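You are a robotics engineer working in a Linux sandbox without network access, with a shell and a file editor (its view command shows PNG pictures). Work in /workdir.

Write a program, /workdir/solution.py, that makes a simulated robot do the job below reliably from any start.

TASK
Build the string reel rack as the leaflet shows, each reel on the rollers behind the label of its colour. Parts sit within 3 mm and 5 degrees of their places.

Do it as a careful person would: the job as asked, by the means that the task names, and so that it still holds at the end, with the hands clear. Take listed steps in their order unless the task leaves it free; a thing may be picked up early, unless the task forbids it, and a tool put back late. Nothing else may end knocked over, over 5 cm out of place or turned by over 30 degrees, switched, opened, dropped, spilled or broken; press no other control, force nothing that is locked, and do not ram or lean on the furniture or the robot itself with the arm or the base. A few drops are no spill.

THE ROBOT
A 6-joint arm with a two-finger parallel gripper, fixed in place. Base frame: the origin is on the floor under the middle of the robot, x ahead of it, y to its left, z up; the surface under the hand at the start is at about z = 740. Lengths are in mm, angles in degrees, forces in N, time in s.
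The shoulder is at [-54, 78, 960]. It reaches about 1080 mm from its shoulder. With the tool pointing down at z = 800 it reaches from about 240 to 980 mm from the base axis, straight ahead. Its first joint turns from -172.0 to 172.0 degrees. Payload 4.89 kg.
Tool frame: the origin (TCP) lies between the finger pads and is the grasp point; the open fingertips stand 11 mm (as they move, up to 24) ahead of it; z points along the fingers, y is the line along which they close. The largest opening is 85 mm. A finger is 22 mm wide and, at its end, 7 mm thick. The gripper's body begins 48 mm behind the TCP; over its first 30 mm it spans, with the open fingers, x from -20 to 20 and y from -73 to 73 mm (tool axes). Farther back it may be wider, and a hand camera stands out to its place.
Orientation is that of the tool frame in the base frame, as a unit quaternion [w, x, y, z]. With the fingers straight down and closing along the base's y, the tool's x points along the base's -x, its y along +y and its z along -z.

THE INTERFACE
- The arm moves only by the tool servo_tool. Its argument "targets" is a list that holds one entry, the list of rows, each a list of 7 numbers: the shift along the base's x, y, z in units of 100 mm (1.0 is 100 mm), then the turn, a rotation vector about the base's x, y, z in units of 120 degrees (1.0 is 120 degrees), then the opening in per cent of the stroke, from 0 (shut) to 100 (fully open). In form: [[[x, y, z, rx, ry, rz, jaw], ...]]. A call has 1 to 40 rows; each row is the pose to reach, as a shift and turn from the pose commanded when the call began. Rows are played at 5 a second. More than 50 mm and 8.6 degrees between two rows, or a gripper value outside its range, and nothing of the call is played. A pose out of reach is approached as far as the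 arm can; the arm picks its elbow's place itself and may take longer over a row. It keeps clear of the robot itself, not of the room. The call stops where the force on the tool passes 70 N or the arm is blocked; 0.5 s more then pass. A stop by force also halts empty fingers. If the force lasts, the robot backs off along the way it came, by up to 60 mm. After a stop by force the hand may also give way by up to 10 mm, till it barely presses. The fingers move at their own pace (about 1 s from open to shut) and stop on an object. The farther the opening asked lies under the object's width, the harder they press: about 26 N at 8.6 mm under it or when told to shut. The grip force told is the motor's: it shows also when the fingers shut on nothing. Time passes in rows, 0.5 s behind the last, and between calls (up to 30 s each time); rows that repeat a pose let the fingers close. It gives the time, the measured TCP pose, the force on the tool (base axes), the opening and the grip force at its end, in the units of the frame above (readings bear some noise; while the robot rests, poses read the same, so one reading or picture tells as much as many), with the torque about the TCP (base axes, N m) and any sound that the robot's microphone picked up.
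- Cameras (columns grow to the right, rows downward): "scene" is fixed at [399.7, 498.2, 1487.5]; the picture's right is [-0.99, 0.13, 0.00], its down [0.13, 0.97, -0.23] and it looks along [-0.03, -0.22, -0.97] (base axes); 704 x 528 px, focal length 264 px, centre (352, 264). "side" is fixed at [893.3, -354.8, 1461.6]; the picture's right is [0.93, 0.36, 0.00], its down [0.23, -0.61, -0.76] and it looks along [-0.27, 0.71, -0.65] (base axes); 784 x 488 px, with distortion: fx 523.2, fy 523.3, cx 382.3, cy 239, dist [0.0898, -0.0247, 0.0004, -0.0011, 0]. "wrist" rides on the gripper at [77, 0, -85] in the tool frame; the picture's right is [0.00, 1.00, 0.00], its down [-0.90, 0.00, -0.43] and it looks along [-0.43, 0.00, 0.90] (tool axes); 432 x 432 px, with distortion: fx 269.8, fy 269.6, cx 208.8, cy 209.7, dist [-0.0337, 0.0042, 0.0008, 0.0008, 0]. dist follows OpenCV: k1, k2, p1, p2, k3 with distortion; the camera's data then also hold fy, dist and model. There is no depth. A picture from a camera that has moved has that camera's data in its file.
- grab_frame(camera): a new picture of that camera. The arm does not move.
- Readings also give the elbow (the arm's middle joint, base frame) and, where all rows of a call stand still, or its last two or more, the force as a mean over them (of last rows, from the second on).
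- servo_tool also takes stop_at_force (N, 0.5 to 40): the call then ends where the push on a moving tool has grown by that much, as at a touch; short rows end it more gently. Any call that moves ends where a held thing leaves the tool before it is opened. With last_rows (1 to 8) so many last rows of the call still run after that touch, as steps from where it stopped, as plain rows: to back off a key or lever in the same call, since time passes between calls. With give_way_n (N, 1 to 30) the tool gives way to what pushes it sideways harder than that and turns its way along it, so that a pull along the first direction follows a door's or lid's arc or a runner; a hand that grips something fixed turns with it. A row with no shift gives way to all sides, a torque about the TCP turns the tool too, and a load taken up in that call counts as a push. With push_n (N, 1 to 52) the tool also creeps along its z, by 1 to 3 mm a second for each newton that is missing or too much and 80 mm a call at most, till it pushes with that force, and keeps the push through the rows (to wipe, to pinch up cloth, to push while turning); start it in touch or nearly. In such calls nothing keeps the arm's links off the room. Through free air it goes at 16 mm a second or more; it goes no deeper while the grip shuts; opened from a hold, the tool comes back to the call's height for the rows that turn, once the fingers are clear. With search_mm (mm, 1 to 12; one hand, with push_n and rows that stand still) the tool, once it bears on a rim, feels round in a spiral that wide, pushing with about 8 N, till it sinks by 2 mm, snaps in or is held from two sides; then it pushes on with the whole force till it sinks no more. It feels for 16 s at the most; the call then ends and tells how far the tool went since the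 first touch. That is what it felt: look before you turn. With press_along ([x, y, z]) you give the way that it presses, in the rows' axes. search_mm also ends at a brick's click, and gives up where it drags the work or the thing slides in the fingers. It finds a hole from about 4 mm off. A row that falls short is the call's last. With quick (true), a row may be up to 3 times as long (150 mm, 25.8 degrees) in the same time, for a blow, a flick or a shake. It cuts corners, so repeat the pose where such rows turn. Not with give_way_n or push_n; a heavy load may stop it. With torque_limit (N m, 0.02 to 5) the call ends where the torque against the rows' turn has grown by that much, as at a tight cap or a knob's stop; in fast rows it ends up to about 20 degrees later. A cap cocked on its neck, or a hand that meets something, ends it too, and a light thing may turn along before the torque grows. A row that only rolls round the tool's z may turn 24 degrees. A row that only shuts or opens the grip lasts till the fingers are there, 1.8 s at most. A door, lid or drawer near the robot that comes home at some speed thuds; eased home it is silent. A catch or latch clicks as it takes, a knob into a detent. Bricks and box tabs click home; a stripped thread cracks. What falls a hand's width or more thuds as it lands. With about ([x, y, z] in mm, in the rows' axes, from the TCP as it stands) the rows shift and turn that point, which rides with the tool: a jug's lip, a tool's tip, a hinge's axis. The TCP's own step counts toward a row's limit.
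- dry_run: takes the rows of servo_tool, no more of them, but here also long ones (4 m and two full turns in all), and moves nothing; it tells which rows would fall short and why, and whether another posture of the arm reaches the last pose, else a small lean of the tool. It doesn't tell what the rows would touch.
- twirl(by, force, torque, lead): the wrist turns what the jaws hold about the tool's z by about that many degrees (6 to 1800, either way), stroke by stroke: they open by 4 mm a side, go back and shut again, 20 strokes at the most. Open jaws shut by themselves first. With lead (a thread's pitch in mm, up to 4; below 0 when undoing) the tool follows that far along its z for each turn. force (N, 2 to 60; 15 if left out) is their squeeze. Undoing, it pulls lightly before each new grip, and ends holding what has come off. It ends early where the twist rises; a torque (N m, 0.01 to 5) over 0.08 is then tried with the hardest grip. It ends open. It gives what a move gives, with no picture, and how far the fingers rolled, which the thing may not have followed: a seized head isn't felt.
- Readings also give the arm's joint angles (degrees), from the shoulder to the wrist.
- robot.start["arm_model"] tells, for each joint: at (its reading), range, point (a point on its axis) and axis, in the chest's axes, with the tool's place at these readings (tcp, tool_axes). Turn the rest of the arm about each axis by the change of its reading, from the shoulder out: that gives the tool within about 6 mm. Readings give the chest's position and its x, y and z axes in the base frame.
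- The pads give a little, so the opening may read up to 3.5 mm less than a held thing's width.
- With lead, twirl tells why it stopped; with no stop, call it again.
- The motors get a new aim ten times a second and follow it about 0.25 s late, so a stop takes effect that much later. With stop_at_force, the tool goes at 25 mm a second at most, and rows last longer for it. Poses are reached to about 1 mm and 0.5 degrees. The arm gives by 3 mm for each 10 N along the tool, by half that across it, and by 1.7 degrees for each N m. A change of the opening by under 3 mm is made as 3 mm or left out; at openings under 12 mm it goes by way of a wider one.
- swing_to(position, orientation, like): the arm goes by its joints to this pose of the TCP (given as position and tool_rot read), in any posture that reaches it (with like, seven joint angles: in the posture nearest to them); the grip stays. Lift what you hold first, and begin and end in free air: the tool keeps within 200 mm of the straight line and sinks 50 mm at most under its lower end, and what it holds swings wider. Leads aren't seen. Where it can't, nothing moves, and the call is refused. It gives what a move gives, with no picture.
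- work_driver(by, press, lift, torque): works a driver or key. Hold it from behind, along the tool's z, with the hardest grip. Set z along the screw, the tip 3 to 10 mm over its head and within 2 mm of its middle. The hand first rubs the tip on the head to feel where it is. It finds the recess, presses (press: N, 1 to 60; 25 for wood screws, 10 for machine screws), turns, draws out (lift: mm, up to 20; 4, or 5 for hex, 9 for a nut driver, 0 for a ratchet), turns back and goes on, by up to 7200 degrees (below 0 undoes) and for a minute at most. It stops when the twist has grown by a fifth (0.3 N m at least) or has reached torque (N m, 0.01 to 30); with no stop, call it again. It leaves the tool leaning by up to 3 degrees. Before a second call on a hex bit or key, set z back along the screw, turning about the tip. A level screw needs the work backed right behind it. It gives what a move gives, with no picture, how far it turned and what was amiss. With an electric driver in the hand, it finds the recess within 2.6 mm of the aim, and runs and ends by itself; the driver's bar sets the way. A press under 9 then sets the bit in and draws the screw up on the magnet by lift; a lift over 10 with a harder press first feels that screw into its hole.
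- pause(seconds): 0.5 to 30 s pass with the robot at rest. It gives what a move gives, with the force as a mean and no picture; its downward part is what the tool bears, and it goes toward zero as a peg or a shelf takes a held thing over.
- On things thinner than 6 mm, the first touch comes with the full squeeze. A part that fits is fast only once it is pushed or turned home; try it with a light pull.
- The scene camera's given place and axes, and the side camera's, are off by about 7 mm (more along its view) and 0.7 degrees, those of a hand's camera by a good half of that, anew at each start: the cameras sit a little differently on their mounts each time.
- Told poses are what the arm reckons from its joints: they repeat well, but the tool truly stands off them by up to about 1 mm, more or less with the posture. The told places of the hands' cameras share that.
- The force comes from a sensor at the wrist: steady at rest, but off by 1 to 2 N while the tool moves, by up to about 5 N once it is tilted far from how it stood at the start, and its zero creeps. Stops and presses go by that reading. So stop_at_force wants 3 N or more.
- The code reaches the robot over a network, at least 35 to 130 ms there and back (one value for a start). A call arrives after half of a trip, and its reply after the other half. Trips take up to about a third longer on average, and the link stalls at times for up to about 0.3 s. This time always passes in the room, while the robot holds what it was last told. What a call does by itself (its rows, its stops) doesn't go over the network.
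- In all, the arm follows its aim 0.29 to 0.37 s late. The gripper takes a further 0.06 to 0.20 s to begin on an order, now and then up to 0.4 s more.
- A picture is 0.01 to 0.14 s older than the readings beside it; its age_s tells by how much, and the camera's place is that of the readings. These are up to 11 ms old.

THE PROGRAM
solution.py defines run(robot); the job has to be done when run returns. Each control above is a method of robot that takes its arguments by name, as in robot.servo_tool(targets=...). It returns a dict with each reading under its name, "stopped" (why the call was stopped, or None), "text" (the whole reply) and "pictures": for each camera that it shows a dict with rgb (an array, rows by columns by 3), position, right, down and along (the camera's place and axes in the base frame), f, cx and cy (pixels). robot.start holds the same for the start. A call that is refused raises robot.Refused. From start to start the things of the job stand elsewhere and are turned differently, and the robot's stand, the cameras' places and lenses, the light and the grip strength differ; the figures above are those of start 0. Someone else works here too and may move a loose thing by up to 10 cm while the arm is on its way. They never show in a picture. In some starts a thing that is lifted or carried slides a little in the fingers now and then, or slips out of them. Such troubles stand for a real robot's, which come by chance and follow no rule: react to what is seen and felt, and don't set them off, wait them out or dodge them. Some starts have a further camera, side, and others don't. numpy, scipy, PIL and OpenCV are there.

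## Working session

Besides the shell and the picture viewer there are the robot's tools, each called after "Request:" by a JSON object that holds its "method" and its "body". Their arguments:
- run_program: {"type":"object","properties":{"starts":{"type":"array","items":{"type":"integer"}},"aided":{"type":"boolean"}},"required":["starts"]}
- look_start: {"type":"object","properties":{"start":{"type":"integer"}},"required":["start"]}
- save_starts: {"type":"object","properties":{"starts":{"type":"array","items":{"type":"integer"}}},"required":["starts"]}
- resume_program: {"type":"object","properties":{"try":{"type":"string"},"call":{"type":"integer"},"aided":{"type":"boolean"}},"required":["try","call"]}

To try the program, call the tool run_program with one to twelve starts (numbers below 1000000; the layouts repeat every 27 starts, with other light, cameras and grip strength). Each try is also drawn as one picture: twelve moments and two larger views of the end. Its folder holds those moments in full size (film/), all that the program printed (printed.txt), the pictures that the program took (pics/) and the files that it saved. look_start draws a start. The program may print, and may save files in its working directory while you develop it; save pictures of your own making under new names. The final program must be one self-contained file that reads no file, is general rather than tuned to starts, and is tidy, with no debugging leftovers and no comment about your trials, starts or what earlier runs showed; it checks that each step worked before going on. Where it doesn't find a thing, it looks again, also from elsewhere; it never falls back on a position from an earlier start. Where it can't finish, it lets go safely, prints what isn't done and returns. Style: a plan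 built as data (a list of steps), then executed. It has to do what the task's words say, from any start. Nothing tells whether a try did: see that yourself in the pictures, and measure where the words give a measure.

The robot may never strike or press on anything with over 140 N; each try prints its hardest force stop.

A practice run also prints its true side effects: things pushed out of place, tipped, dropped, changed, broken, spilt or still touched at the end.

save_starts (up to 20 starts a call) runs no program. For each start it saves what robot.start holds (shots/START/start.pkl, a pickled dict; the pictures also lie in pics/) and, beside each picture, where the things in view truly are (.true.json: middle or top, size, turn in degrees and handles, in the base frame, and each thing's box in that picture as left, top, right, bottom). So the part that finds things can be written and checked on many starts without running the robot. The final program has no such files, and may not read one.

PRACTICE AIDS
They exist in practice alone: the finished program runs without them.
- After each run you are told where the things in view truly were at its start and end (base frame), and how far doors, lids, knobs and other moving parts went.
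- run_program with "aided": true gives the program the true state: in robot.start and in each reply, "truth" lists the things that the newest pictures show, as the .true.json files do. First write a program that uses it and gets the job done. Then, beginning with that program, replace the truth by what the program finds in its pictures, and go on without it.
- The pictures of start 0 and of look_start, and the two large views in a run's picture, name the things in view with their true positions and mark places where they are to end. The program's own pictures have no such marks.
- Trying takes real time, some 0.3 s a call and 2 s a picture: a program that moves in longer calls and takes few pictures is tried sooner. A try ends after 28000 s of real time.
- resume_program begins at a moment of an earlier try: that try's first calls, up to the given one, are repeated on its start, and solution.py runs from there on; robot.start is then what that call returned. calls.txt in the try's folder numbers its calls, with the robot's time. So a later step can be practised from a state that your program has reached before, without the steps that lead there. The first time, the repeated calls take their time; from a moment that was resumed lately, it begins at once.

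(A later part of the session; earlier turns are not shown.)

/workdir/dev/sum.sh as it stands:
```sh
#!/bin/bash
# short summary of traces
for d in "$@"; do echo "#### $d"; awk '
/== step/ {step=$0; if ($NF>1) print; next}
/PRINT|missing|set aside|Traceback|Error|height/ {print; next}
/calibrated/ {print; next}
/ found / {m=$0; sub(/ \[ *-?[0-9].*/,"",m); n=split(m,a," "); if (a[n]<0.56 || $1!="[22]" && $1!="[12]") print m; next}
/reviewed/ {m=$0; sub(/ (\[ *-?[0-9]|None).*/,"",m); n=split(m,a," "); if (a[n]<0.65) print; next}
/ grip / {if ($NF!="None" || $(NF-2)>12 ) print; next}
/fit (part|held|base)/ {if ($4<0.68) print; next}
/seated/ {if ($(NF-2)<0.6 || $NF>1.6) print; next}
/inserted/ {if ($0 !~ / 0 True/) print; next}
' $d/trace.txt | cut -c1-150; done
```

```bash
cd /workdir; cat src/70_scout.py; cat dev/hooks.py dev/scen2.py dev/stage2.py
```

```text
# ---------------------------------------------------------------- keeping track of things

SWEEP = ((-10, 780), (8, 760), (25, 640), (45, 560), (62, 640), (52, 760))     # bearing and distance
SWEEP_LEVEL = TABLE + 400
ROUND = ((-110, -5, 300), (-20, -20, 300), (70, 5, 300))                       # swing, pitch and distance
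CLOSE = ((100, -10, 210), (10, -5, 210), (-80, -10, 210))
FURTHER_PLACES = ((60, 800), (55, 500), (30, 500), (35, 800), (5, 850), (0, 550))
SEATED = 3.5


def on_table(direction, distance):
    return carry(turn(direction * Z), (distance, 0, TABLE))


class Scout:
    """Moves the hand about the things, looks at them, and knows where they are."""

    def __init__(self, robot):
        self.robot, self.arm, self.camera = robot, Arm(robot), Camera()
        self.things, self.base, self.room = [], None, None
        self.held = self.grip = self.in_hand = None
        self.plan, self.built, self.used_grips = [], {}, []

    def besides(self, *things):
        return [thing for thing in self.things if thing is not self.held and thing not in things]

    def loose_parts(self):
        return [thing for thing in self.besides(*self.built.values()) if thing.kind in PARTS]

    def bulk(self, opening=FULL_OPENING):
        """Points on the hand and on what it holds, in the tool frame."""
        if not self.held:
            return hand_shape(round(opening)).skin[::3]
        return np.vstack([hand_shape(self.grip.width).skin[::3], carry(self.in_hand, self.held.kind.shape.skin)])

    def space(self, points, poses, things):
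        """The least distance of the things from the forearm and from these points of the tool frame."""
        forearm = np.vstack([self.arm.forearm(pose) for pose in poses])
        return min(clearance(swept(points, poses), things), clearance(forearm, things, 130) - FOREARM_RADIUS)

    def airy(self, bulk, poses):
        return swept(bulk, poses)[:, 2].min() > TABLE + 90 and self.space(bulk, poses, self.besides()) > 35

    def overreach(self, points, pose):
        """How far the wrist, or these points of the tool frame, reach to where a wall may be."""
        return max(self.room.free.excess(carry(pose, points)), self.room.free.excess(self.arm.forearm(pose)[:4]) + FOREARM_RADIUS)

    def off_walls(self, pose, bulk, allowed=10.0):
        return pose_of(max(self.overreach(bulk, pose) - allowed, 0) * self.room.free.inward(spot(pose))) @ pose

    def go(self, goal, jaw=None):
        """Rises as far as it takes, crosses over the things and comes straight down to the goal."""
        arm, bulk = self.arm, self.bulk(max(self.arm.opening, jaw or 0))
        for level in max(arm.aim[2, 3], goal[2, 3]) + np.arange(0, 500, 25):
            up, down = arm.ascent(arm.aim, level), arm.ascent(goal, level)[::-1]
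            across = [arm.within_reach(pose) for pose in arm.line(up[-1], down[0], 40)]
            if self.airy(bulk, across):
                break
        if self.room:
            allowed = max(self.overreach(bulk, up[-1]), self.overreach(bulk, down[0]), 10)
            across = [self.off_walls(pose, bulk, allowed) for pose in across]
        arm.move(*up[1:], *across, *down[1:], jaw=jaw, rest=2)

    def look(self):
        picture = self.robot.grab_frame(camera="wrist")["pictures"]["wrist"]
        view = View(picture, self.arm.pose, self.arm.opening, self.camera)
        if self.held:
            self.held.pose = view.tool @ self.in_hand
        record(self, view, picture)
        return view

    def look_at(self, point, swing, pitch, distance):
        """A view of the point, from as near to the wanted place as things and walls allow."""
        yaw, bulk = bearing(point) + swing, self.bulk()
        eye = point - distance * tool_pose(point, yaw, pitch + CAMERA_LEAN)[:3, 2]
        goal = tool_pose(eye, yaw, pitch) @ pose_of(-CAMERA_IN_TOOL)
        for _ in range(15):
            goal = self.arm.within_reach(self.off_walls(self.off_walls(goal, bulk), bulk))
            if self.airy(bulk, [goal]):
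                break
            goal = shift(z=25) @ goal
        self.go(goal, None if self.held else FULL_OPENING)
        view = self.look()
        if self.held:
            view.free &= view.beside(self.held.kind.shape, self.held.pose, 12)
        return view

    def look_round(self, point, stands=ROUND):
        return [self.look_at(np.array([*point[:2], TABLE + 25]), *stand) for stand in stands]

    def search(self, name, views, read, hints=(), credible=CREDIBLE):
        """Reads a thing from the views, and adds views till the reading is credible.

        A weak reading gets a closer look, and gains credit with each other place that shows nothing better.
        """
        reading, examined = read(views), []
        places = [*hints, *(on_table(*place) for place in FURTHER_PLACES)]
        while reading.merit < credible:
            trace("missing", name, reading.merit)
            if reading.merit > credible / 2 and all(norm(reading.thing.centre - point) > 60 for point in examined):
                examined.append(reading.thing.centre)
                views += self.look_round(reading.thing.centre, CLOSE)
            elif places:
                views += self.look_round(places.pop(0))
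                credible *= 0.94
            else:
                raise Failure(f"the {name} is not to be found")
            reading = max(reading, read(views[-6:]))
        trace("found", name, reading.merit, reading.thing.centre, turn_vector(reading.thing.pose))
        return reading.thing

    def move_base(self, pose):
        self.base.pose = pose
        for step, part in self.built.items():
            part.pose = pose @ step.seat

    def read_base(self, views):
        poses = [self.base.pose] if self.base else []
        best = Reading()
        for pose in itertools.chain(poses, likely_poses(BASE, views, [], [0 * X], BASE.floors, 5)):
            best = max(best, best_reading(BASE, pose, views, [Thing(step.kind, pose @ step.seat) for step in self.built]))
            if best.merit > 0.7:
                break
        return best

    def calibrate(self, views):
        """Corrects the camera's mount on the base, trying the base both ways round."""
        first_error, results = self.camera.error, []
        for pose in (self.base.pose, about(self.base.centre, turn(180 * Z)) @ self.base.pose):
            self.camera.error = first_error
            fit = fit_edges(Thing(BASE, pose), views, self.besides(self.base), pose, LEVEL, (8, 6, 4, 2.5, 1.5, 1.5), True)
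            results.append((fit, self.camera.error))
        fit, self.camera.error = max(results, key=lambda result: result[0])
        trace("calibrated", [r[0].support for r in results], spot(self.camera.error), turn_vector(self.camera.error))
        self.base.pose = fit.pose
        return fit.support

    def survey(self):
        """Finds the whole kit and calibrates the camera. Gives the colours of the labels."""
        views, self.base, self.camera = [], None, Camera()
        for direction, distance in SWEEP:
            self.go(self.arm.within_reach(turn(direction * Z) @ tool_pose((distance, 0, SWEEP_LEVEL), 0, -8)), FULL_OPENING)
            views.append(self.look())
        self.camera.tint = table_tint(views)
        leaflet = find(LEAFLET, views, [])
        self.things = [leaflet.thing] if leaflet.merit > 0.2 else []
        self.room = Room(views, self.things)
        self.base = self.search(BASE.name, views, self.read_base, credible=0.25)
        self.calibrate(views)
        self.things = [self.base]
        self.note_tall_things(views)
        views += self.look_round(self.base.centre, ROUND + CLOSE)
        if self.calibrate(views) < 0.6:
            raise Setback("the base is not seen clearly")
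        self.things = [self.base]
        self.note_tall_things(views)
        self.complete(views)
        self.room = Room(views, self.things)
        return read_labels(self.base, views)

    def note_tall_things(self, views):
        for kind in (LEAFLET, UPRIGHT, UPRIGHT, *REELS.values()):
            reading = find(kind, views, self.things)
            trace("tall", kind.name, reading.merit, reading.thing and reading.thing.centre)
            if reading.merit > CREDIBLE:
                self.things.append(reading.thing)
        self.room = Room(views, self.things)

    def complete(self, views, lost=()):
        """Searches for the parts that are missing, first where they were lost."""
        for kind, count in PARTS.items():
            guesses = [thing.pose for thing in lost if thing.kind is kind]
            hints = [spot(pose) for pose in guesses] + [thing.centre for thing in self.loose_parts() if thing.kind is kind][:1]
            guesses += [self.base.pose @ step.seat for step in self.plan if step.kind is kind and step not in self.built]
            for _ in range(count - sum(thing.kind is kind for thing in self.things)):
                read = functools.partial(find, kind, known=self.besides(), guesses=guesses)
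                self.things.append(self.search(kind.name, views, read, hints))

    def is_seated(self, step, part, views):
        fit = fit_edges(part, views, self.besides(part), pose_of(part.centre), (1, 1, 1, 0.5, 0.5, 0.5), (3, 2, 1.5))
        trace("seated?", step, fit.support, fit.samples, Thing(part.kind, fit.pose).misfit(self.base.pose @ step.seat))
        return fit.support > 0.45 and Thing(part.kind, fit.pose).misfit(self.base.pose @ step.seat) < SEATED

    def review(self, point, lost=()):
        """Looks round a point, and finds anew whatever is not where it was thought to be."""
        views, lost = self.look_round(point), list(lost)
        self.things = [thing for thing in self.things if thing not in lost]

        def in_sight(thing):
            return sum(view.shows(thing.core, self.besides(thing, self.base)).mean() > 0.5 for view in views) > 1

        if norm((self.base.centre - point)[:2]) < 150:
            self.move_base(self.search(BASE.name, views, self.read_base).pose)
            self.built = {step: part for step, part in self.built.items() if not in_sight(part) or self.is_seated(step, part, views)}
        for part in list(filter(in_sight, self.loose_parts())):
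            reading = best_reading(part.kind, part.pose, views, self.besides(part))
            trace("reviewed", part.kind.name, reading.merit, reading.thing and reading.thing.centre - part.centre)
            if reading.merit > 0.6:
                part.pose = reading.thing.pose
            else:
                self.things.remove(part)
                lost.append(part)
        self.complete(views, lost)
        for step, part in itertools.product(self.plan, self.loose_parts()):
            if part.kind is step.kind and part.misfit(self.base.pose @ step.seat) < SEATED:
                self.built[step] = part


# ================= development hooks
import pickle as _pickle, time as _time, traceback as _tb
np.set_printoptions(suppress=True, precision=2, linewidth=200)
_LOG = {"views": [], "calls": []}
_OUT = []
_STATE = {}

def trace(*a):
    _OUT.append(f"[{len(_LOG['calls'])}] " + " ".join(str(round(float(x), 2) if isinstance(x, (float, np.floating)) else np.array(x) if isinstance(x, list) and x and isinstance(x[0], np.floating) else x) for x in a))

def _flush():
    if _STATE.get("b") is not None and _LOG["views"] and "after" not in _LOG["views"][-1]:
        b = _STATE["b"]
        _LOG["views"][-1]["after"] = [(t.kind.name, t.pose.copy(), t in b.built.values(), t is b.held) for t in b.things]

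def record(b, view, picture):
    _STATE["b"] = b
    _LOG["views"].append(dict(picture={k: v for k, v in picture.items() if k != "rgb"}, png=cv2.imencode(".png", np.asarray(picture["rgb"]))[1],
        tool=view.tool, opening=b.arm.opening, call=len(_LOG["calls"]), truth=b.robot.truth,
        before=[(t.kind.name, t.pose.copy(), t in b.built.values(), t is b.held) for t in b.things]))
    trace("view", len(_LOG["views"]) - 1)

def truth_thing(t):
    n, c, yaw = t["name"], np.array(t["centre"]), t.get("yaw", 0)
    P = lambda a: pose_of(c) @ turn((yaw + a) * Z)
    if n == "reel rack base": return Thing(BASE, P(0) @ shift(0, 11, -1))
    if n == "black divider": return Thing(DIVIDER, P(90) @ turn(t["tilt"] * X))
    if n == "steel roller": return Thing(ROLLER, P(90))
    if n == "yellow upright": return Thing(UPRIGHT, P(0) @ shift(z=-93))
    if n == "wooden top bar": return Thing(BAR, P(0) @ turn(t["tilt"] * X))
    if n == "reel rack leaflet": return Thing(LEAFLET, P(0) @ shift(z=-133))
    if "string reel" in n: return Thing(REELS[n.split()[0]], P(0))

def truth_things(robot):
    return [x for x in map(truth_thing, robot.truth) if x]

def stage_offset(step, attempt): return 0 * X

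class _Robot:
    def __init__(s, r):
        s.r, s.start, s.Refused, s.truth = r, r.start, r.Refused, r.start.get("truth")
    def __getattr__(s, name):
        def call(**kw):
            _flush()
            r = getattr(s.r, name)(**kw)
            old, s.truth = s.truth, r.get("truth", s.truth)
            _LOG["calls"].append((name, kw, {k: v for k, v in r.items() if k not in ("pictures", "wrist", "scene", "side")}))
            extra = [l for l in r["text"].split("\n") if l.split(":")[0] not in ("time_s", "position", "tool_rot", "wrist_force", "ft_torque", "grip_width", "grasp_force", "joint angles", "elbow", "chest position", "chest axes", "taken", "truth", "mean force") and not l.startswith("joints allow")]
            if extra: trace("TEXT", extra)
            if old and s.truth and "position" in r:
                for t in s.truth:
                    if all(o["name"] != t["name"] or norm(np.subtract(o["centre"], t["centre"])) > 1.8 for o in old) and any(o["name"] == t["name"] for o in old):
                        w, x, y, z = r["tool_rot"]
                        rel = Rotation.from_quat([x, y, z, w]).inv().apply(np.subtract(t["centre"], r["position"]))
                        trace("   true", t["name"], t["centre"], t.get("yaw"), t.get("tilt"), "in tool", rel.round(1), "w", r["grip_width"])
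            return r
        return call

_run = run
_print = print
def print(*a):
    trace("PRINT", *a); _print(*a)

def run(robot):
    t0 = _time.time(); r = _Robot(robot)
    try:
        _run(r)
    except Exception:
        _print(_tb.format_exc()); trace(_tb.format_exc())
    finally:
        _flush()
        if _STATE.get("b") is not None: _LOG["mount"] = _STATE["b"].camera.error
        _LOG["start"] = {k: v for k, v in robot.start.items() if k not in ("scene", "side", "wrist", "pictures")}
        _LOG["start"]["pictures"] = {"wrist": robot.start["pictures"]["wrist"]} if "wrist" in robot.start["pictures"] else {}
        _pickle.dump(_LOG, open("log.pkl", "wb")); open("trace.txt", "w").write("\n".join(_OUT) + "\n")
        _print("real", round(_time.time() - t0), "cpu", round(_time.process_time()))
_SEED, _MAX, _P, _DRAG, _STEPS = 0, 3, {"divider": 0.9}, (17, 2, 7, 12), 4


# ================= staging: random drops
import os as _os, re as _re
_N = int((_re.findall(r"start(\d+)", _os.getcwd()) or [0])[-1])
_RNG = np.random.default_rng(_N + _SEED)
_go, _cg, _mp = Builder.go, Builder.choose_grip, make_plan
_COUNT = {"drops": 0, "drags": 0}
def _g(self, goal, jaw=None):
    if self.held and norm((spot(goal) - spot(self.arm.aim))[:2]) > 100 and _COUNT["drops"] < _MAX and self.grip.direct and _RNG.random() < _P.get(self.held.kind.name.split()[-1], 0):
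        _COUNT["drops"] += 1
        rows = []; play = self.arm.play; self.arm.play = lambda poses, **k: rows.extend(poses)
        _go(self, goal, jaw); self.arm.play = play
        k = int(_RNG.integers(0, max(len(rows) - 5, 1)))
        tilt = _RNG.uniform(-7, 7, 3) * (1, 1, 0)
        if k: play(rows[:k])
        lean = lambda p: pose_of(spot(p), (turn(tilt) @ p)[:3, :3])
        self.arm.move(lean(self.arm.aim))
        play([lean(p) for p in rows[k:k + 3]], jaw=self.grip.width + 10)
        raise Setback(f"staged drop {k}/{len(rows)}")
    return _go(self, goal, jaw)
def _c(self, parts, step=None):
    if _N in _DRAG and parts and all(abs(p.pose[2, 2]) < 0.9 and p.kind is DIVIDER for p in parts) and _COUNT["drags"] < 2 and step:
        _COUNT["drags"] += 1; _COUNT["skip"] = 1
        return None
    if not step and _COUNT.pop("skip", 0): return None
    return _cg(self, parts, step)
Builder.go, Builder.choose_grip = _g, _c
def make_plan(c): return _mp(c)[:_STEPS]
```

```bash
cd /workdir; cat src/80_build.py
```

```text
# ---------------------------------------------------------------- building

SLIDES = sorted(range(-4, 31, 2), key=abs)
OFFSETS = [0 * X] + [carry(turn(angle * Z), radius * X) for radius in (1.2, 2.4) for angle in (0, 120, 240, 60, 180, 300)]
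TRIES = 16


def persist(action, *arguments):
    """Does the action, starting it anew after a setback or two."""
    for _ in range(3):
        try:
            return action(*arguments)
        except Setback as setback:
            print(f"{action.__name__}: {setback}")
    raise Failure("the setbacks do not end")


class Builder(Scout):
    """Picks parts up and sets them into the rack."""

    def crowding(self, points, tool, things, ample=8.0):
        """The cost of coming straight down to a pose close to things or walls; endless for a collision."""
        way = [self.arm.within_reach(shift(z=z) @ tool) for z in (0, 15, 40, 70, 100, 140, 180)]
        excess = self.overreach(points, tool)
        space = self.space(points, way, things) if excess < 90 and self.space(points, way[:1], things) > 0 else 0
        return 30 * (max(ample - space, 0) / ample) ** 2 + 1.3 * max(excess - 20, 0) if space > 0 else np.inf

    def awkwardness(self, tool, lift):
        """How little the arm likes to work at a pose; endless if it cannot."""
        if angle_between(tool[:3, 2], -Z) > 64 or not (self.arm.reaches(tool) and self.arm.reaches(shift(z=lift) @ tool)):
            return np.inf
        return abs(self.arm.posture(tool)[2]) / 90

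    def grip_cost(self, part, grip):
        """A grip costs more for each time that it has been used there without getting the part built in."""
        tool, hand = part.pose @ grip.tool, hand_shape(grip.opening).skin
        floor = TABLE + 8 * (part.skin[:, 2].min() > TABLE + 5)
        cost = self.awkwardness(tool, part.kind.lift)
        if cost == np.inf or not clears_floor(hand, tool, floor):
            return np.inf
        if clearance(swept(hand, [shift(z=z) @ tool for z in (0, 10, 20)]), [part], 5) < 1.2:
            return np.inf
        cost += sum(15 * np.exp(-norm(spot(used) - spot(tool)) / 8) for used in self.used_grips)
        return cost + self.crowding(hand, tool, self.besides(part))

    def choose_grip(self, parts, step=None):
        """The part that is easiest to take and the grip for it, or None. With a step, the grip must suit that too."""
        choices = [(grip.dislike, (part, grip)) for part in parts for grip in grips_on(part)]
        for part, grip in cheapest_first(choices, lambda choice: self.grip_cost(*choice)):
            if not (step and step.takes(part, grip)) or self.choose_target(step, part, grip.in_hand) is not None:
                return part, grip
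        return None

    def see_closely(self, part, least):
        """Corrects the pose of the part below the hand."""
        view = self.look()
        fit = max(fit_edges(Thing(part.kind, pose_of(nudge) @ part.pose), [view], self.besides(part),
                            pose_of(part.centre), (3, 3, 0.1, 0.03, 0.03, 2)) for nudge in (0 * X, 3 * X, -3 * X, 3 * Y, -3 * Y))
        trace("fit part", fit.support, fit.samples, spot(inv(part.pose) @ fit.pose), turn_vector(inv(part.pose) @ fit.pose))
        if fit.support < least:
            raise Setback(f"the {part.kind.name} is not where it was")
        part.pose = fit.pose

    def pick(self, part, grip, least):
        arm, kind = self.arm, part.kind
        trace("grip", kind.name, part.centre, spot(grip.tool), "lean", angle_between((part.pose @ grip.tool)[:3, 2], -Z), grip.opening, None if grip.direct else grip.then_up)
        self.used_grips.append(part.pose @ grip.tool)
        self.go(arm.within_reach(shift(z=65) @ part.pose @ grip.tool), grip.opening)
        self.see_closely(part, least)
        tool = part.pose @ grip.tool
        arm.move(arm.within_reach(shift(z=50) @ tool))
        arm.move(tool, step=5, stop_at_force=5)
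        if arm.pose[2, 3] - tool[2, 3] > 3.5:
            raise Setback(f"the fingers met something beside the {kind.name}")
        arm.set_jaw(0)
        trace("gripped", arm.opening, arm.force, spot(inv(arm.pose) @ tool))
        if not -4 < arm.opening - grip.width < 6:
            arm.set_jaw(grip.opening)
            raise Setback(f"the fingers missed the {kind.name}")
        miss = inv(arm.pose) @ tool
        self.held, self.grip = part, grip
        self.in_hand = pose_of(spot(miss) * (1, 0, 1)) @ turn(turn_vector(miss) * Y) @ grip.in_hand

    def lift(self):
        """Lifts the gripped part free. One that has slid far in the fingers is put back to be gripped anew."""
        arm, part, firm = self.arm, self.held, Thing(self.held.kind, self.in_hand)
        arm.move(shift(z=part.kind.lift) @ arm.aim, step=12, rest=1)
        self.see_held(self.look())
        if norm(Thing(part.kind, self.in_hand).centre - firm.centre) > (28 if part.kind is UPRIGHT else 12):
            self.lower()
            self.let_go(8)
            raise Setback(f"the {part.kind.name} slid too far in the fingers")
        if arm.opening > self.grip.width + 2:
            self.grip.direct = False

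    def lower(self):
        """Goes straight down till the hand or what it holds meets something."""
        self.arm.move(shift(z=TABLE + 25 - self.arm.aim[2, 3]) @ self.arm.aim, step=4, stop_at_force=4)

    def holds(self):
        return self.arm.opening > self.grip.width - 6

    def see_held(self, view):
        """Finds how the held part has slid or swung in the fingers. Tells whether it is seen there."""
        if not self.holds():
            raise Setback(f"the {self.held.kind.name} slipped out")
        part, pads = self.held, view.tool @ shift(z=fingertip(self.grip.width) - 8)
        along = 0.1 if part.kind is UPRIGHT else 1

        def fit_from(pose, swing, doubt):
            fit = fit_edges(Thing(part.kind, pose), [view], self.besides(), pads, (along, 0.2, 1, 0.2, swing, 0.2), (4, 2.5, 1.5))
            return replace(fit, support=fit.support - doubt)

        swing = 0.5 if part.kind is UPRIGHT or not self.grip.direct else 0.03
        fit = max(fit_from(shift(z=-slide) @ part.pose, swing, abs(slide) / 600 + 0.06 * bool(slide)) for slide in SLIDES)
        if part.kind.spin_axis != 1:
            fit = max(fit, *(fit_from(pads @ turn(angle * Y) @ inv(pads) @ pose, 2, 0.12)
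                             for angle in (-9, -6, -4, -2, 2, 4, 6, 9) for pose in (part.pose, fit.pose)))
        d = inv(pads) @ fit.pose @ inv(part.pose) @ pads
        trace("fit held", fit.support, fit.samples, spot(d), turn_vector(d), "centre", carry(inv(view.tool) @ fit.pose, part.kind.shape.centre))
        if fit.support > 0.35:
            part.pose, self.in_hand = fit.pose, inv(view.tool) @ fit.pose
        return fit.support > 0.35

    def see_base(self, view):
        base = self.base
        fit = fit_edges(base, [view], self.besides(base) + [self.held], base.pose, (1, 1, 0.1, 0.01, 0.01, 0.6), (3, 2, 1.5))
        trace("fit base", fit.support, fit.samples, spot(inv(base.pose) @ fit.pose), turn_vector(inv(base.pose) @ fit.pose))
        if fit.support < 0.55:
            raise Setback("the base is not where it was", base.centre)
        self.move_base(fit.pose)

    def choose_target(self, step, part, in_hand):
        """Of the part's poses that all fill the seat, the one that suits the hand best."""
        kind, choices = step.kind, []
        for like in kind.likenesses(3):
            tool = self.base.pose @ step.seat @ like @ inv(in_hand)
            dislike = angle_between(tool[:3, 2], -Z) / 5 + self.awkwardness(tool, kind.engage + 30)
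            if kind is UPRIGHT:
                dislike += (angle_between(tool[:3, 0], self.base.pose[:3, :3] @ spot(step.seat)) / 50) ** 2
            choices.append((dislike, (tool, step.seat @ like)))
        hand = hand_shape(kind.width + 8).skin
        for _, target in cheapest_first(choices, lambda choice: self.crowding(hand, choice[0], self.besides(part))):
            return target
        return None

    def insert(self, step):
        """Brings the held part into its seat, aiming anew each time it lands on a rim. Tells whether it is in."""
        arm, kind, target = self.arm, step.kind, self.choose_target(step, self.held, self.in_hand)
        if target is None:
            return False
        snug = kind in (DIVIDER, UPRIGHT, BAR)

        def goal(height=0.0):
            return shift(z=height) @ self.base.pose @ target @ inv(self.in_hand)

        def sight():
            view = self.look()
            seen = self.see_held(view)
            self.see_base(view)
            return seen

        rack_top = max(thing.skin[:, 2].max() for thing in (self.base, *self.built.values()))
        over_rack = rack_top + 20 - carry(self.base.pose @ target, kind.shape.skin)[:, 2].min()
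        self.go(arm.within_reach(goal(over_rack)))
        if not sight():
            return False
        arm.move(arm.within_reach(goal(over_rack)))
        offset, further_offsets = 0 * X, iter(OFFSETS)
        for attempt in range(len(OFFSETS)):
            arm.move(goal(kind.engage + 20), step=8 if attempt else 30, rest=1)
            if attempt or over_rack > kind.engage + 70:
                sight()
            aside = pose_of(offset + stage_offset(step, attempt))
            arm.settle(aside @ goal(kind.engage + 5), carry(self.in_hand, kind.ends), 0.35 if snug else 0.7)
            before = spot(arm.pose) - spot(goal())
            touched = arm.move(aside @ goal(-12), step=2.5, stop_at_force=10 if snug else 5)
            heights = [arm.pose[2, 3] - goal()[2, 3]]
            trace("inserted", kind.name, attempt, touched, "before", before @ arm.pose[:3, :3], "after", (spot(arm.pose) - spot(goal())) @ arm.pose[:3, :3], arm.force)
            seats = carry(self.base.pose @ target, kind.ends)
            if touched and max(heights) > kind.engage / 5 and self.see_held(self.look()):
                heights = (carry(self.held.pose, kind.ends) - seats)[:, 2]
                trace("height", heights)
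            if touched and max(heights) <= kind.engage / 5:
                return True
            arm.move(shift(z=goal(kind.engage + 12)[2, 3] - arm.aim[2, 3]) @ arm.aim, step=4)
            if max(heights) > kind.engage + 6 or norm(turn_vector(inv(self.grip.in_hand) @ self.in_hand)) > 12:
                break
            if kind is DIVIDER and np.ptp(heights) > 3:     # the slot lies toward the end that dipped in
                offset = offset + 1.2 * unit(seats[np.argmin(heights)] - seats.mean(axis=0))
            else:
                offset = next(further_offsets)
        return False

    def let_go(self, gap):
        arm = self.arm
        self.held.pose = arm.pose @ self.in_hand
        arm.set_jaw(self.grip.width + gap)
        self.held = None
        arm.move(arm.within_reach(shift(z=70) @ arm.aim), step=15, rest=1)

    def choose_resting_place(self, resting):
        """A place and a yaw at which the held part is easily set on bare table and easily taken again."""
        kind, bulk = self.held.kind, self.bulk()

        def lying(choice):
            return Thing(kind, resting(*choice) @ self.in_hand)

        def setting_cost(choice):
            margin = self.room.margins(lying(choice).core).min()
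            return self.awkwardness(resting(*choice), 70) + max(90 - margin, 0) / 8 if margin > 20 else np.inf

        def crowding_cost(choice):
            return self.crowding(bulk, resting(*choice), self.besides(), ample=50)

        def taking_cost(choice):
            return min(60, *(self.grip_cost(lying(choice), grip) for grip in next_grips))

        next_grips = sorted(grips_on(lying((TABLE * Z, 0))), key=lambda grip: grip.dislike)[:6]
        choices = [(abs(norm(place[:2]) - 650) / 40 + norm(place - spot(self.arm.pose)) / 150, (place, yaw))
                   for place in self.room.bare_spots for yaw in range(0, 360, 20)]
        for choice in cheapest_first(choices, setting_cost, crowding_cost, taking_cost):
            return choice
        raise Setback(f"there is no room to set the {kind.name} down")

    def set_aside(self):
        """Sets the held part down on bare table, turned as its grip intends."""
        arm, part = self.arm, self.held

        def resting(place, yaw):
            tool = turn(yaw * Z) @ aligning((DOWN @ self.in_hand)[:3, :3] @ self.grip.then_up, Z) @ DOWN
            lying = Thing(part.kind, tool @ self.in_hand)
            return pose_of(place - (*lying.centre[:2], lying.skin[:, 2].min())) @ tool

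        self.see_held(self.look())
        choice = self.choose_resting_place(resting)
        trace("set aside", *choice)
        self.go(shift(z=45) @ resting(*choice))
        self.see_held(self.look())
        arm.move(shift(z=35) @ resting(*choice))
        arm.move(shift(z=-12) @ resting(*choice), step=2.5, stop_at_force=4)
        self.let_go(14)

    def draw_out(self, part):
        """Sets the shut fingers on a part that has no room for a grip, and draws it to where it has more."""
        arm, hand, others, table = self.arm, hand_shape(0).skin, self.besides(part), Outline(self.room.top)
        top = max(part.skin, key=lambda point: point[2] - 2 * norm((point - part.centre)[:2]))

        def drawing_cost(choice):
            tool, way = choice
            gaps = [clearance(part.core + share * way + 2 * Z, others, 25) for share in (0, 0.3, 0.6, 1)]
            if min(gaps) < min(gaps[0], 0) or table.excess(part.core + way) > max(table.excess(part.core), -15):
                return np.inf
            cost = self.awkwardness(tool, 70) + 25 - gaps[-1] + max(table.excess(part.core + way) + 80, 0) / 2
            return cost + sum(self.crowding(hand, pose_of(share * way) @ tool, others) for share in (0, 0.5, 1))

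        tools = [(tool_pose(top, yaw, pitch) @ shift(z=-fingertip(0)), abs(pitch) / 5)
                 for yaw in range(0, 360, 30) for pitch in (0, -20, 20, -35)]
        choices = [(dislike, (tool, carry(turn(angle * Z), 45 * X))) for tool, dislike in tools for angle in range(0, 360, 30)]
        for tool, way in cheapest_first(choices, drawing_cost):
            trace("draw out", part.centre, way, tool[:3, 2])
            self.go(arm.within_reach(shift(z=40) @ tool), 0)
            if arm.move(shift(z=-8) @ tool, step=4, stop_at_force=4):
                arm.move(pose_of(way) @ arm.aim, step=4, push_n=6, press_along=[0, 0, -1])
            arm.move(arm.within_reach(shift(z=70) @ arm.aim), step=15)
            return
        raise Setback(f"there is no room to grip the {part.kind.name}", part.centre)

    def carry_out(self, step, first_try):
        """One go at a step. A part that lies badly, or is in the way, is only set down anew."""
        if not self.held:
            strays = [part for part in self.loose_parts() if clearance(part.skin, [self.base, *self.built.values()]) < 6]
            parts = strays or [part for part in self.loose_parts() if part.kind is step.kind]
            neighbours = [other for other in self.loose_parts() if other not in parts and clearance(other.skin, parts) < 40]
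            choice = self.choose_grip(parts, step) or self.choose_grip(neighbours)
            if not choice:
                self.draw_out(parts[0])
                self.review(parts[0].centre)
                return
            self.pick(*choice, least=0.55 if first_try else 0.4)
            self.lift()
        part = self.held
        ready = step.takes(part, self.grip)
        if ready and self.insert(step):
            self.let_go(8)
            part.pose = self.base.pose @ step.seat
            self.built[step] = part
            if not self.is_seated(step, part, [self.look()]):
                self.review(self.base.centre)
        else:
            self.set_aside()
            self.review(part.centre)
            if ready:
                self.review(self.base.centre)

    def recover(self, setback):
        """Gets clear of the things after a setback, and looks at what has become of them."""
        arm, part, lost = self.arm, self.held, []
        if isinstance(setback, Bump) and self.overreach(self.bulk(), arm.aim) > 20:
            arm.move(pose_of(10 * self.room.free.inward(spot(arm.aim))) @ arm.aim, step=5)
        if not part:
            arm.move(arm.within_reach(shift(z=70) @ arm.aim), step=15)
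        else:
            arm.set_jaw(0)
            part.pose = arm.pose @ self.in_hand
            if not self.holds():
                lost = [part]
                if arm.opening > 4:
                    self.lower()
                else:
                    self.things.remove(part)
                self.let_go(8)
            elif isinstance(setback, Bump):
                self.grip.direct = False
        self.review(spot(arm.pose) if setback.place is None else setback.place, lost)

    def undone(self):
        return [step for step in self.plan if step not in self.built]

    def execute(self, plan):
        self.plan, tries = plan, dict.fromkeys(plan, 0)
        while self.undone():
            step = self.undone()[0]
            tries[step] += 1
            trace("== step", step, tries[step])
            if tries[step] > TRIES:
                raise Failure(f"{TRIES} tries did not get the {step}")
            try:
                self.carry_out(step, tries[step] == 1)
                if not self.undone():
                    self.review(self.base.centre)
            except Setback as setback:
                print(f"{step}: {setback}")
                persist(self.recover, setback)

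    def withdraw(self):
        """Sets down what is still held and takes the hand clear of the work."""
        arm = self.arm
        if self.held:
            try:
                self.set_aside()
            except Setback:
                self.lower()
                self.let_go(14)
        self.go(turn(np.clip(bearing(spot(arm.aim)), 0, 50) * Z) @ tool_pose((520, 0, SWEEP_LEVEL), 0))


@dataclass(eq=False)
class Step:
    kind: Kind
    seat: np.ndarray            # the part's pose on the base
    where: str

    def takes(self, part, grip):
        return part.kind is self.kind and grip.direct

    def __str__(self):
        return f"{self.kind.name} {self.where}"


def make_plan(label_colours):
    """The leaflet's steps, in its order."""
    across = turn(90 * Z)
    return [*(Step(DIVIDER, shift(x, 0, DIVIDER_TOP - 30) @ across, f"into slot {n}") for n, x in enumerate(SLOTS, 1)),
            *(Step(ROLLER, shift(0, y, ROLLER_LEVEL), f"into the {row} notches") for row, y in zip(("front", "rear"), NOTCHES)),
            *(Step(REELS[colour], shift(x, 0, REEL_LEVEL) @ across, "behind its label") for colour, x in zip(label_colours, BAYS)),
            *(Step(UPRIGHT, shift(x), f"onto pin {n}") for n, x in enumerate(PINS, 1)),
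            Step(BAR, shift(z=SHOULDER + 7), "onto the uprights")]


def run(robot):
    builder = Builder(robot)
    try:
        builder.execute(make_plan(persist(builder.survey)))
        print("The rack is built.")
    except Failure as failure:
        print(f"Giving up, as {failure}. Not done: {', '.join(map(str, builder.undone())) or 'the whole rack'}.")
    try:
        builder.withdraw()
    except Setback as setback:
        print(f"The hand could not be taken clear: {setback}")
```

```bash
cd /workdir/runs; cat 017_start6/printed.txt; ../dev/sum.sh 017_start6 | head -70; ls 017_start6
```

```text
divider into slot 1: stopped in row 6: the held thing left the tool
divider into slot 1: staged drop 15/34
divider into slot 1: staged drop 5/22
divider into slot 1: staged drop 14/29
divider into slot 4: the divider slid too far in the fingers
The rack is built.
real 1574 cpu 168
#### 017_start6
[12] calibrated [0.94 0.73] [-5.39  0.18  1.78] [-0.04  0.27  0.46]
[24] calibrated [0.95 0.72] [-2.88  0.12  1.01] [0.   0.54 0.13]
[24] found top bar 0.7
[24] found divider 0.84
[24] found divider 0.75
[24] found divider 0.93
[24] found divider 0.73
[24] found roller 0.53
[24] found roller 0.52
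[30] PRINT divider into slot 1: stopped in row 6: the held thing left the tool
[39] found divider 0.85
[39] == step divider into slot 1 2
[49] PRINT divider into slot 1: staged drop 15/34
[58] reviewed roller 0.47 [ 0.06  0.11 -0.  ]
[58] reviewed roller 0.51 [ 0.2   0.71 -0.  ]
[58] found divider 0.79
[58] found roller 0.51
[58] missing roller 0.47
[64] found roller 0.57
[64] == step divider into slot 1 3
[74] PRINT divider into slot 1: staged drop 5/22
[83] reviewed divider 0.06 [-0.08  2.6  -0.  ]
[83] reviewed roller 0.54 [-0.09 -0.46  0.  ]
[83] reviewed roller 0.51 [-0.11 -0.18  0.  ]
[83] found divider 0.73
[83] found divider 0.72
[83] found roller 0.55
[83] found roller 0.51
[83] == step divider into slot 1 4
[93] PRINT divider into slot 1: staged drop 14/29
[102] reviewed top bar 0.23 [-0.82 -1.04 -0.  ]
[102] reviewed roller 0.52 [0.1  0.33 0.  ]
[102] reviewed roller 0.45 [-0.13  0.29 -0.  ]
[102] found top bar 0.75
[102] found divider 0.85
[102] found roller 0.52
[102] missing roller 0.45
[108] found roller 0.55
[108] == step divider into slot 1 5
[108] grip divider [545.79 443.93 778.  ] [-22.73  -0.    23.65] lean 30.0 30 None
[115] fit held 0.53 66 [-0.33 -0.24 -0.21] [-0.02 -0.   -0.17] centre [-8.13 -0.21 32.09]
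[117] fit held 0.59 68 [ 0.41  0.28 -2.18] [ 0.01 -5.74  0.18] centre [-9.24  0.04 29.02]
[124] fit held 0.35 66 [ 2.79 -0.08  7.16] [ 0.02 -0.    0.06] centre [-6.45 -0.05 36.19]
[124] height [1.26 2.05]
[127] grip divider [495.94 298.74 753.83] [  1.27 -18.72   0.  ] lean 28.13 74 [ 1. -0.  0.]
[134] fit held 0.6 106 [-0.48 -0.5   0.38] [ 0.07 -0.15 -0.03] centre [ 7.46 -0.51 17.47]
[135] set aside [690.  30. 740.] 200
[137] fit held 0.4 106 [ 1.13  0.06 -1.28] [-0.02  0.18  0.  ] centre [ 8.69 -0.53 16.17]
[147] == step divider into slot 2 2
[147] grip divider [691.31  28.73 795.  ] [23.29  0.03 19.29] lean 45.15 30 [0. 0. 1.]
[155] set aside [750. -30. 740.] 340
[167] == step divider into slot 2 3
[176] fit held 0.53 105 [-0.19 -0.03  4.1 ] [ 0.06 -0.   -0.04] centre [ 0.22 -0.6  29.35]
[183] grip divider [555.78 579.73 754.56] [ -3.5  -17.06  -2.06] lean 36.8 67 [-1.  0.  0.]
[190] fit held 0.56 95 [-1.69  0.14  2.98] [-0.03  0.15 -0.02] centre [-8.8   0.15 19.02]
[191] fit held 0.64 95 [-0.01 -0.02 -0.06] [-0.    0.07 -0.  ] centre [-8.8   0.12 18.97]
[191] set aside [300. 630. 740.] 60
[193] fit held 0.61 94 [ 0.07 -0.27 -0.5 ] [0.06 0.03 0.01] centre [-8.73 -0.15 18.47]
[203] reviewed divider 0.62 [-1.18 -2.72 -0.28]
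[203] == step divider into slot 3 2
[203] grip divider [596.67 647.29 747.14] [ -5.51 -15.51   0.23] lean 44.63 74 [-1.  0.  0.]
[211] set aside [270. 570. 740.] 60
[223] reviewed roller 0.56 [ 0.18 -0.3  -0.  ]
[223] reviewed roller 0.6 [ 0.2  -0.51  0.  ]
[223] found roller 0.56
[223] == step divider into slot 3 3
[223] grip divider [298.58 627.4  794.67] [-23.29  -0.02  19.29] lean 45.08 30 [0. 0. 1.]
[231] set aside [690.  30. 740.] 0
[243] == step divider into slot 3 4
calls.txt
film
film.png
log.pkl
pics
printed.txt
solution.py
trace.txt
```

```bash
cd /workdir/runs; cat 017_start20/printed.txt; ../dev/sum.sh 017_start20 | head -70
```

```text
divider into slot 1: staged drop 4/23
divider into slot 1: staged drop 9/26
divider into slot 1: staged drop 12/28
divider into slot 2: the divider is not where it was
divider into slot 3: the fingers missed the divider
The rack is built.
real 2271 cpu 444
#### 017_start20
[12] calibrated [0.88 0.68] [ 2.91 -0.52 -4.25] [-0.17 -0.15 -0.42]
[24] calibrated [0.92 0.71] [ 1.2  -1.98 -4.35] [-0.23 -0.11 -0.34]
[24] found top bar 0.65
[24] found divider 0.72
[24] found divider 0.71
[24] found divider 0.69
[24] found divider 0.66
[24] found roller 0.5
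[24] found roller 0.49
[34] PRINT divider into slot 1: staged drop 4/23
[43] reviewed roller 0.47 [-0.6  -0.69 -0.  ]
[43] reviewed roller 0.46 [-0.57 -0.33  0.  ]
[43] found divider 0.81
[43] found roller 0.48
[43] missing roller 0.46
[49] found roller 0.53
[49] == step divider into slot 1 2
[59] PRINT divider into slot 1: staged drop 9/26
[68] reviewed top bar 0.13 [ 0.26 -0.28 -1.79]
[68] reviewed divider 0.48 [3.44 2.3  0.94]
[68] reviewed roller 0.5 [-0.03  0.93 -0.  ]
[68] reviewed roller 0.42 [-0.61 -0.12 -0.  ]
[68] found top bar 0.66
[68] found divider 0.59
[68] found divider 0.64
[68] found roller 0.51
[68] missing roller 0.43
[74] found roller 0.52
[74] == step divider into slot 1 3
[84] PRINT divider into slot 1: staged drop 12/28
[93] reviewed divider 0.1 [-0.84  2.63 -3.83]
[93] reviewed divider 0.07 [-0.64  2.82 -2.  ]
[93] reviewed divider 0.58 [ 1.96  0.24 -0.67]
[93] reviewed roller 0.49 [-0.17 -0.17  0.  ]
[93] reviewed roller 0.43 [-0.08 -0.48 -0.  ]
[93] found divider 0.7
[93] found divider 0.59
[93] found divider 0.57
[93] missing divider 0.36
[99] missing divider 0.36
[105] missing divider 0.36
[111] missing divider 0.36
[117] missing divider 0.36
[123] missing divider 0.36
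[129] found divider 0.36
[129] found roller 0.54
[129] found roller 0.51
[129] == step divider into slot 1 4
[131] fit part 0.53 158 [-0.06 -0.65 -0.  ] [0.   0.   0.01]
[138] fit held 0.63 107 [-0.94 -0.48  1.38] [-0.06 -1.2  -0.07] centre [-1.84 -0.61 26.19]
[143] fit held 0.49 92 [-0.94  0.24  1.05] [-0.01  0.    0.18] centre [-2.78 -0.37 27.24]
[143] height [6.55 7.44]
[146] fit held 0.55 103 [-0.42  0.12  0.6 ] [-0.03  0.    0.04] centre [-3.2  -0.25 27.84]
[149] inserted divider 1 True before [  0.56  -0.21 -17.79] after [-0.52  0.29 -5.42] [ 0.6 -1.5 -0.4]
[150] fit held 0.47 91 [0.39 0.04 0.71] [-0.01  0.    0.01] centre [-2.81 -0.21 28.55]
[150] height [4.46 4.93]
[153] fit held 0.59 106 [ 0.29  0.11 -0.04] [-0.01  0.   -0.02] centre [-2.52 -0.1  28.51]
[156] inserted divider 2 True before [ -0.54   0.99 -17.25] after [-0.69  0.68 -3.45] [ 0.3 -1.7 -0.4]
[157] fit held 0.46 92 [ 0.09 -0.06  0.5 ] [-0.02  0.   -0.05] centre [-2.44 -0.15 29.01]
[157] height [2.86 2.99]
[160] fit held 0.53 104 [-0.37  0.17  0.06] [-0.02  0.    0.07] centre [-2.81  0.02 29.07]
[163] inserted divider 3 True before [  2.     0.22 -17.33] after [ 1.32  0.25 -2.74] [ 1.5 -1.2  1. ]
[164] fit held 0.47 86 [-1.14  0.12 -0.94] [-0.    3.13 -0.02] centre [-3.26  0.14 28.26]
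[164] height [0.58 6.63]
[167] fit held 0.58 97 [-0.01  0.01 -0.31] [ 0.   -0.   -0.05] centre [-3.27  0.15 27.94]
[170] inserted divider 4 True before [ -0.98   0.32 -16.83] after [-0.56  0.36 -5.43] [-0.1 -0.9  0.2]
[171] fit held 0.57 83 [ 0.33 -0.19  0.64] [-0.04  0.    0.01] centre [-2.95 -0.04 28.58]
[171] height [4.8 4.8]
[174] fit held 0.57 97 [ 0.4  -0.08 -0.01] [-0.06  0.   -0.06] centre [-2.54 -0.1  28.57]
```

```bash
cd /workdir/runs; awk '/^\[10[8-9]\]|^\[11[0-9]\]|^\[12[0-7]\]/' 017_start6/trace.txt | cut -c1-190; echo; grep "seated?" 017_start6/trace.txt
```

```text
[108] view 36
[108] found roller 0.55 [394.32 410.47 758.  ] [ -0.     0.   134.41]
[108] == step divider into slot 1 5
[108] choice 12.45
[108] choice 6.88
[108] grip divider [545.79 443.93 778.  ] [-22.73  -0.    23.65] lean 30.0 30 None
[110] view 37
[110] fit part 0.71 142 [ 0.01  0.03 -0.01] [ 0.    0.   -0.11]
[113] gripped 16.0 [0.7 1.1 2.2] [0.09 0.71 0.47]
[114]    true black divider [546.0, 444.0, 848.0] -84.0 0 in tool [-7.9  0.3 32. ] w 16.0
[115] view 38
[115] fit held 0.53 66 [-0.33 -0.24 -0.21] [-0.02 -0.   -0.17] centre [-8.13 -0.21 32.09]
[115] choice 6.87
[116]    true black divider [602.0, 203.0, 836.0] -149.0 1 in tool [-8.  -0.  31.8] w 16.0
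[117] view 39
[117] fit held 0.59 68 [ 0.41  0.28 -2.18] [ 0.01 -5.74  0.18] centre [-9.24  0.04 29.02]
[117] fit base 0.81 298 [0.42 0.73 0.03] [-0.   -0.    0.05]
[118]    true black divider [602.0, 204.0, 833.0] -149.0 6 in tool [-7.7 -0.3 32. ] w 16.0
[119]    true black divider [602.0, 204.0, 809.0] -149.0 6 in tool [-7.6 -0.1 31.6] w 16.0
[120]    true black divider [603.0, 204.0, 796.0] -149.0 5 in tool [-7.1 -0.5 32.4] w 16.0
[120] settle [[1.51, 0.06], [1.2, -0.14]]
[121]    true black divider [602.0, 204.0, 792.0] -149.0 6 in tool [-7.2  0.1 32.5] w 16.0
[121] settle [[-0.96, -0.16], [-0.53, 0.09]]
[122] settle [[0.03, 0.16], [-0.22, 0.0]]
[123] TEXT ["stopped in row 7: the force on the tool changed by as much as was asked; the commanded pose now lies on the row's line, as far along as the tool got"]
[123]    true black divider [603.0, 204.0, 786.0] -149.0 6 in tool [-7.7  0.2 32. ] w 16.0
[123] inserted divider 0 True before [ -6.88  -0.17 -15.42] after [-4.01  0.23 -8.6 ] [0.8 0.3 1.7]
[124] view 40
[124] fit held 0.35 66 [ 2.79 -0.08  7.16] [ 0.02 -0.    0.06] centre [-6.45 -0.05 36.19]
[124] height [1.26 2.05]
[127] view 41
[127] seated? divider into slot 1 0.65 134 1.29
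[127] == step divider into slot 2 1
[127] choice 26.33
[127] grip divider [495.94 298.74 753.83] [  1.27 -18.72   0.  ] lean 28.13 74 [ 1. -0.  0.]

[127] seated? divider into slot 1 0.65 134 1.29
[183] seated? divider into slot 2 0.65 142 0.31
[259] seated? divider into slot 3 0.7 142 0.56
[312] seated? divider into slot 4 0.78 138 0.29
[318] seated? divider into slot 1 0.45 343 1.8
[318] seated? divider into slot 2 0.89 343 0.57
[318] seated? divider into slot 3 0.83 356 0.55
[318] seated? divider into slot 4 0.99 343 0.76
```

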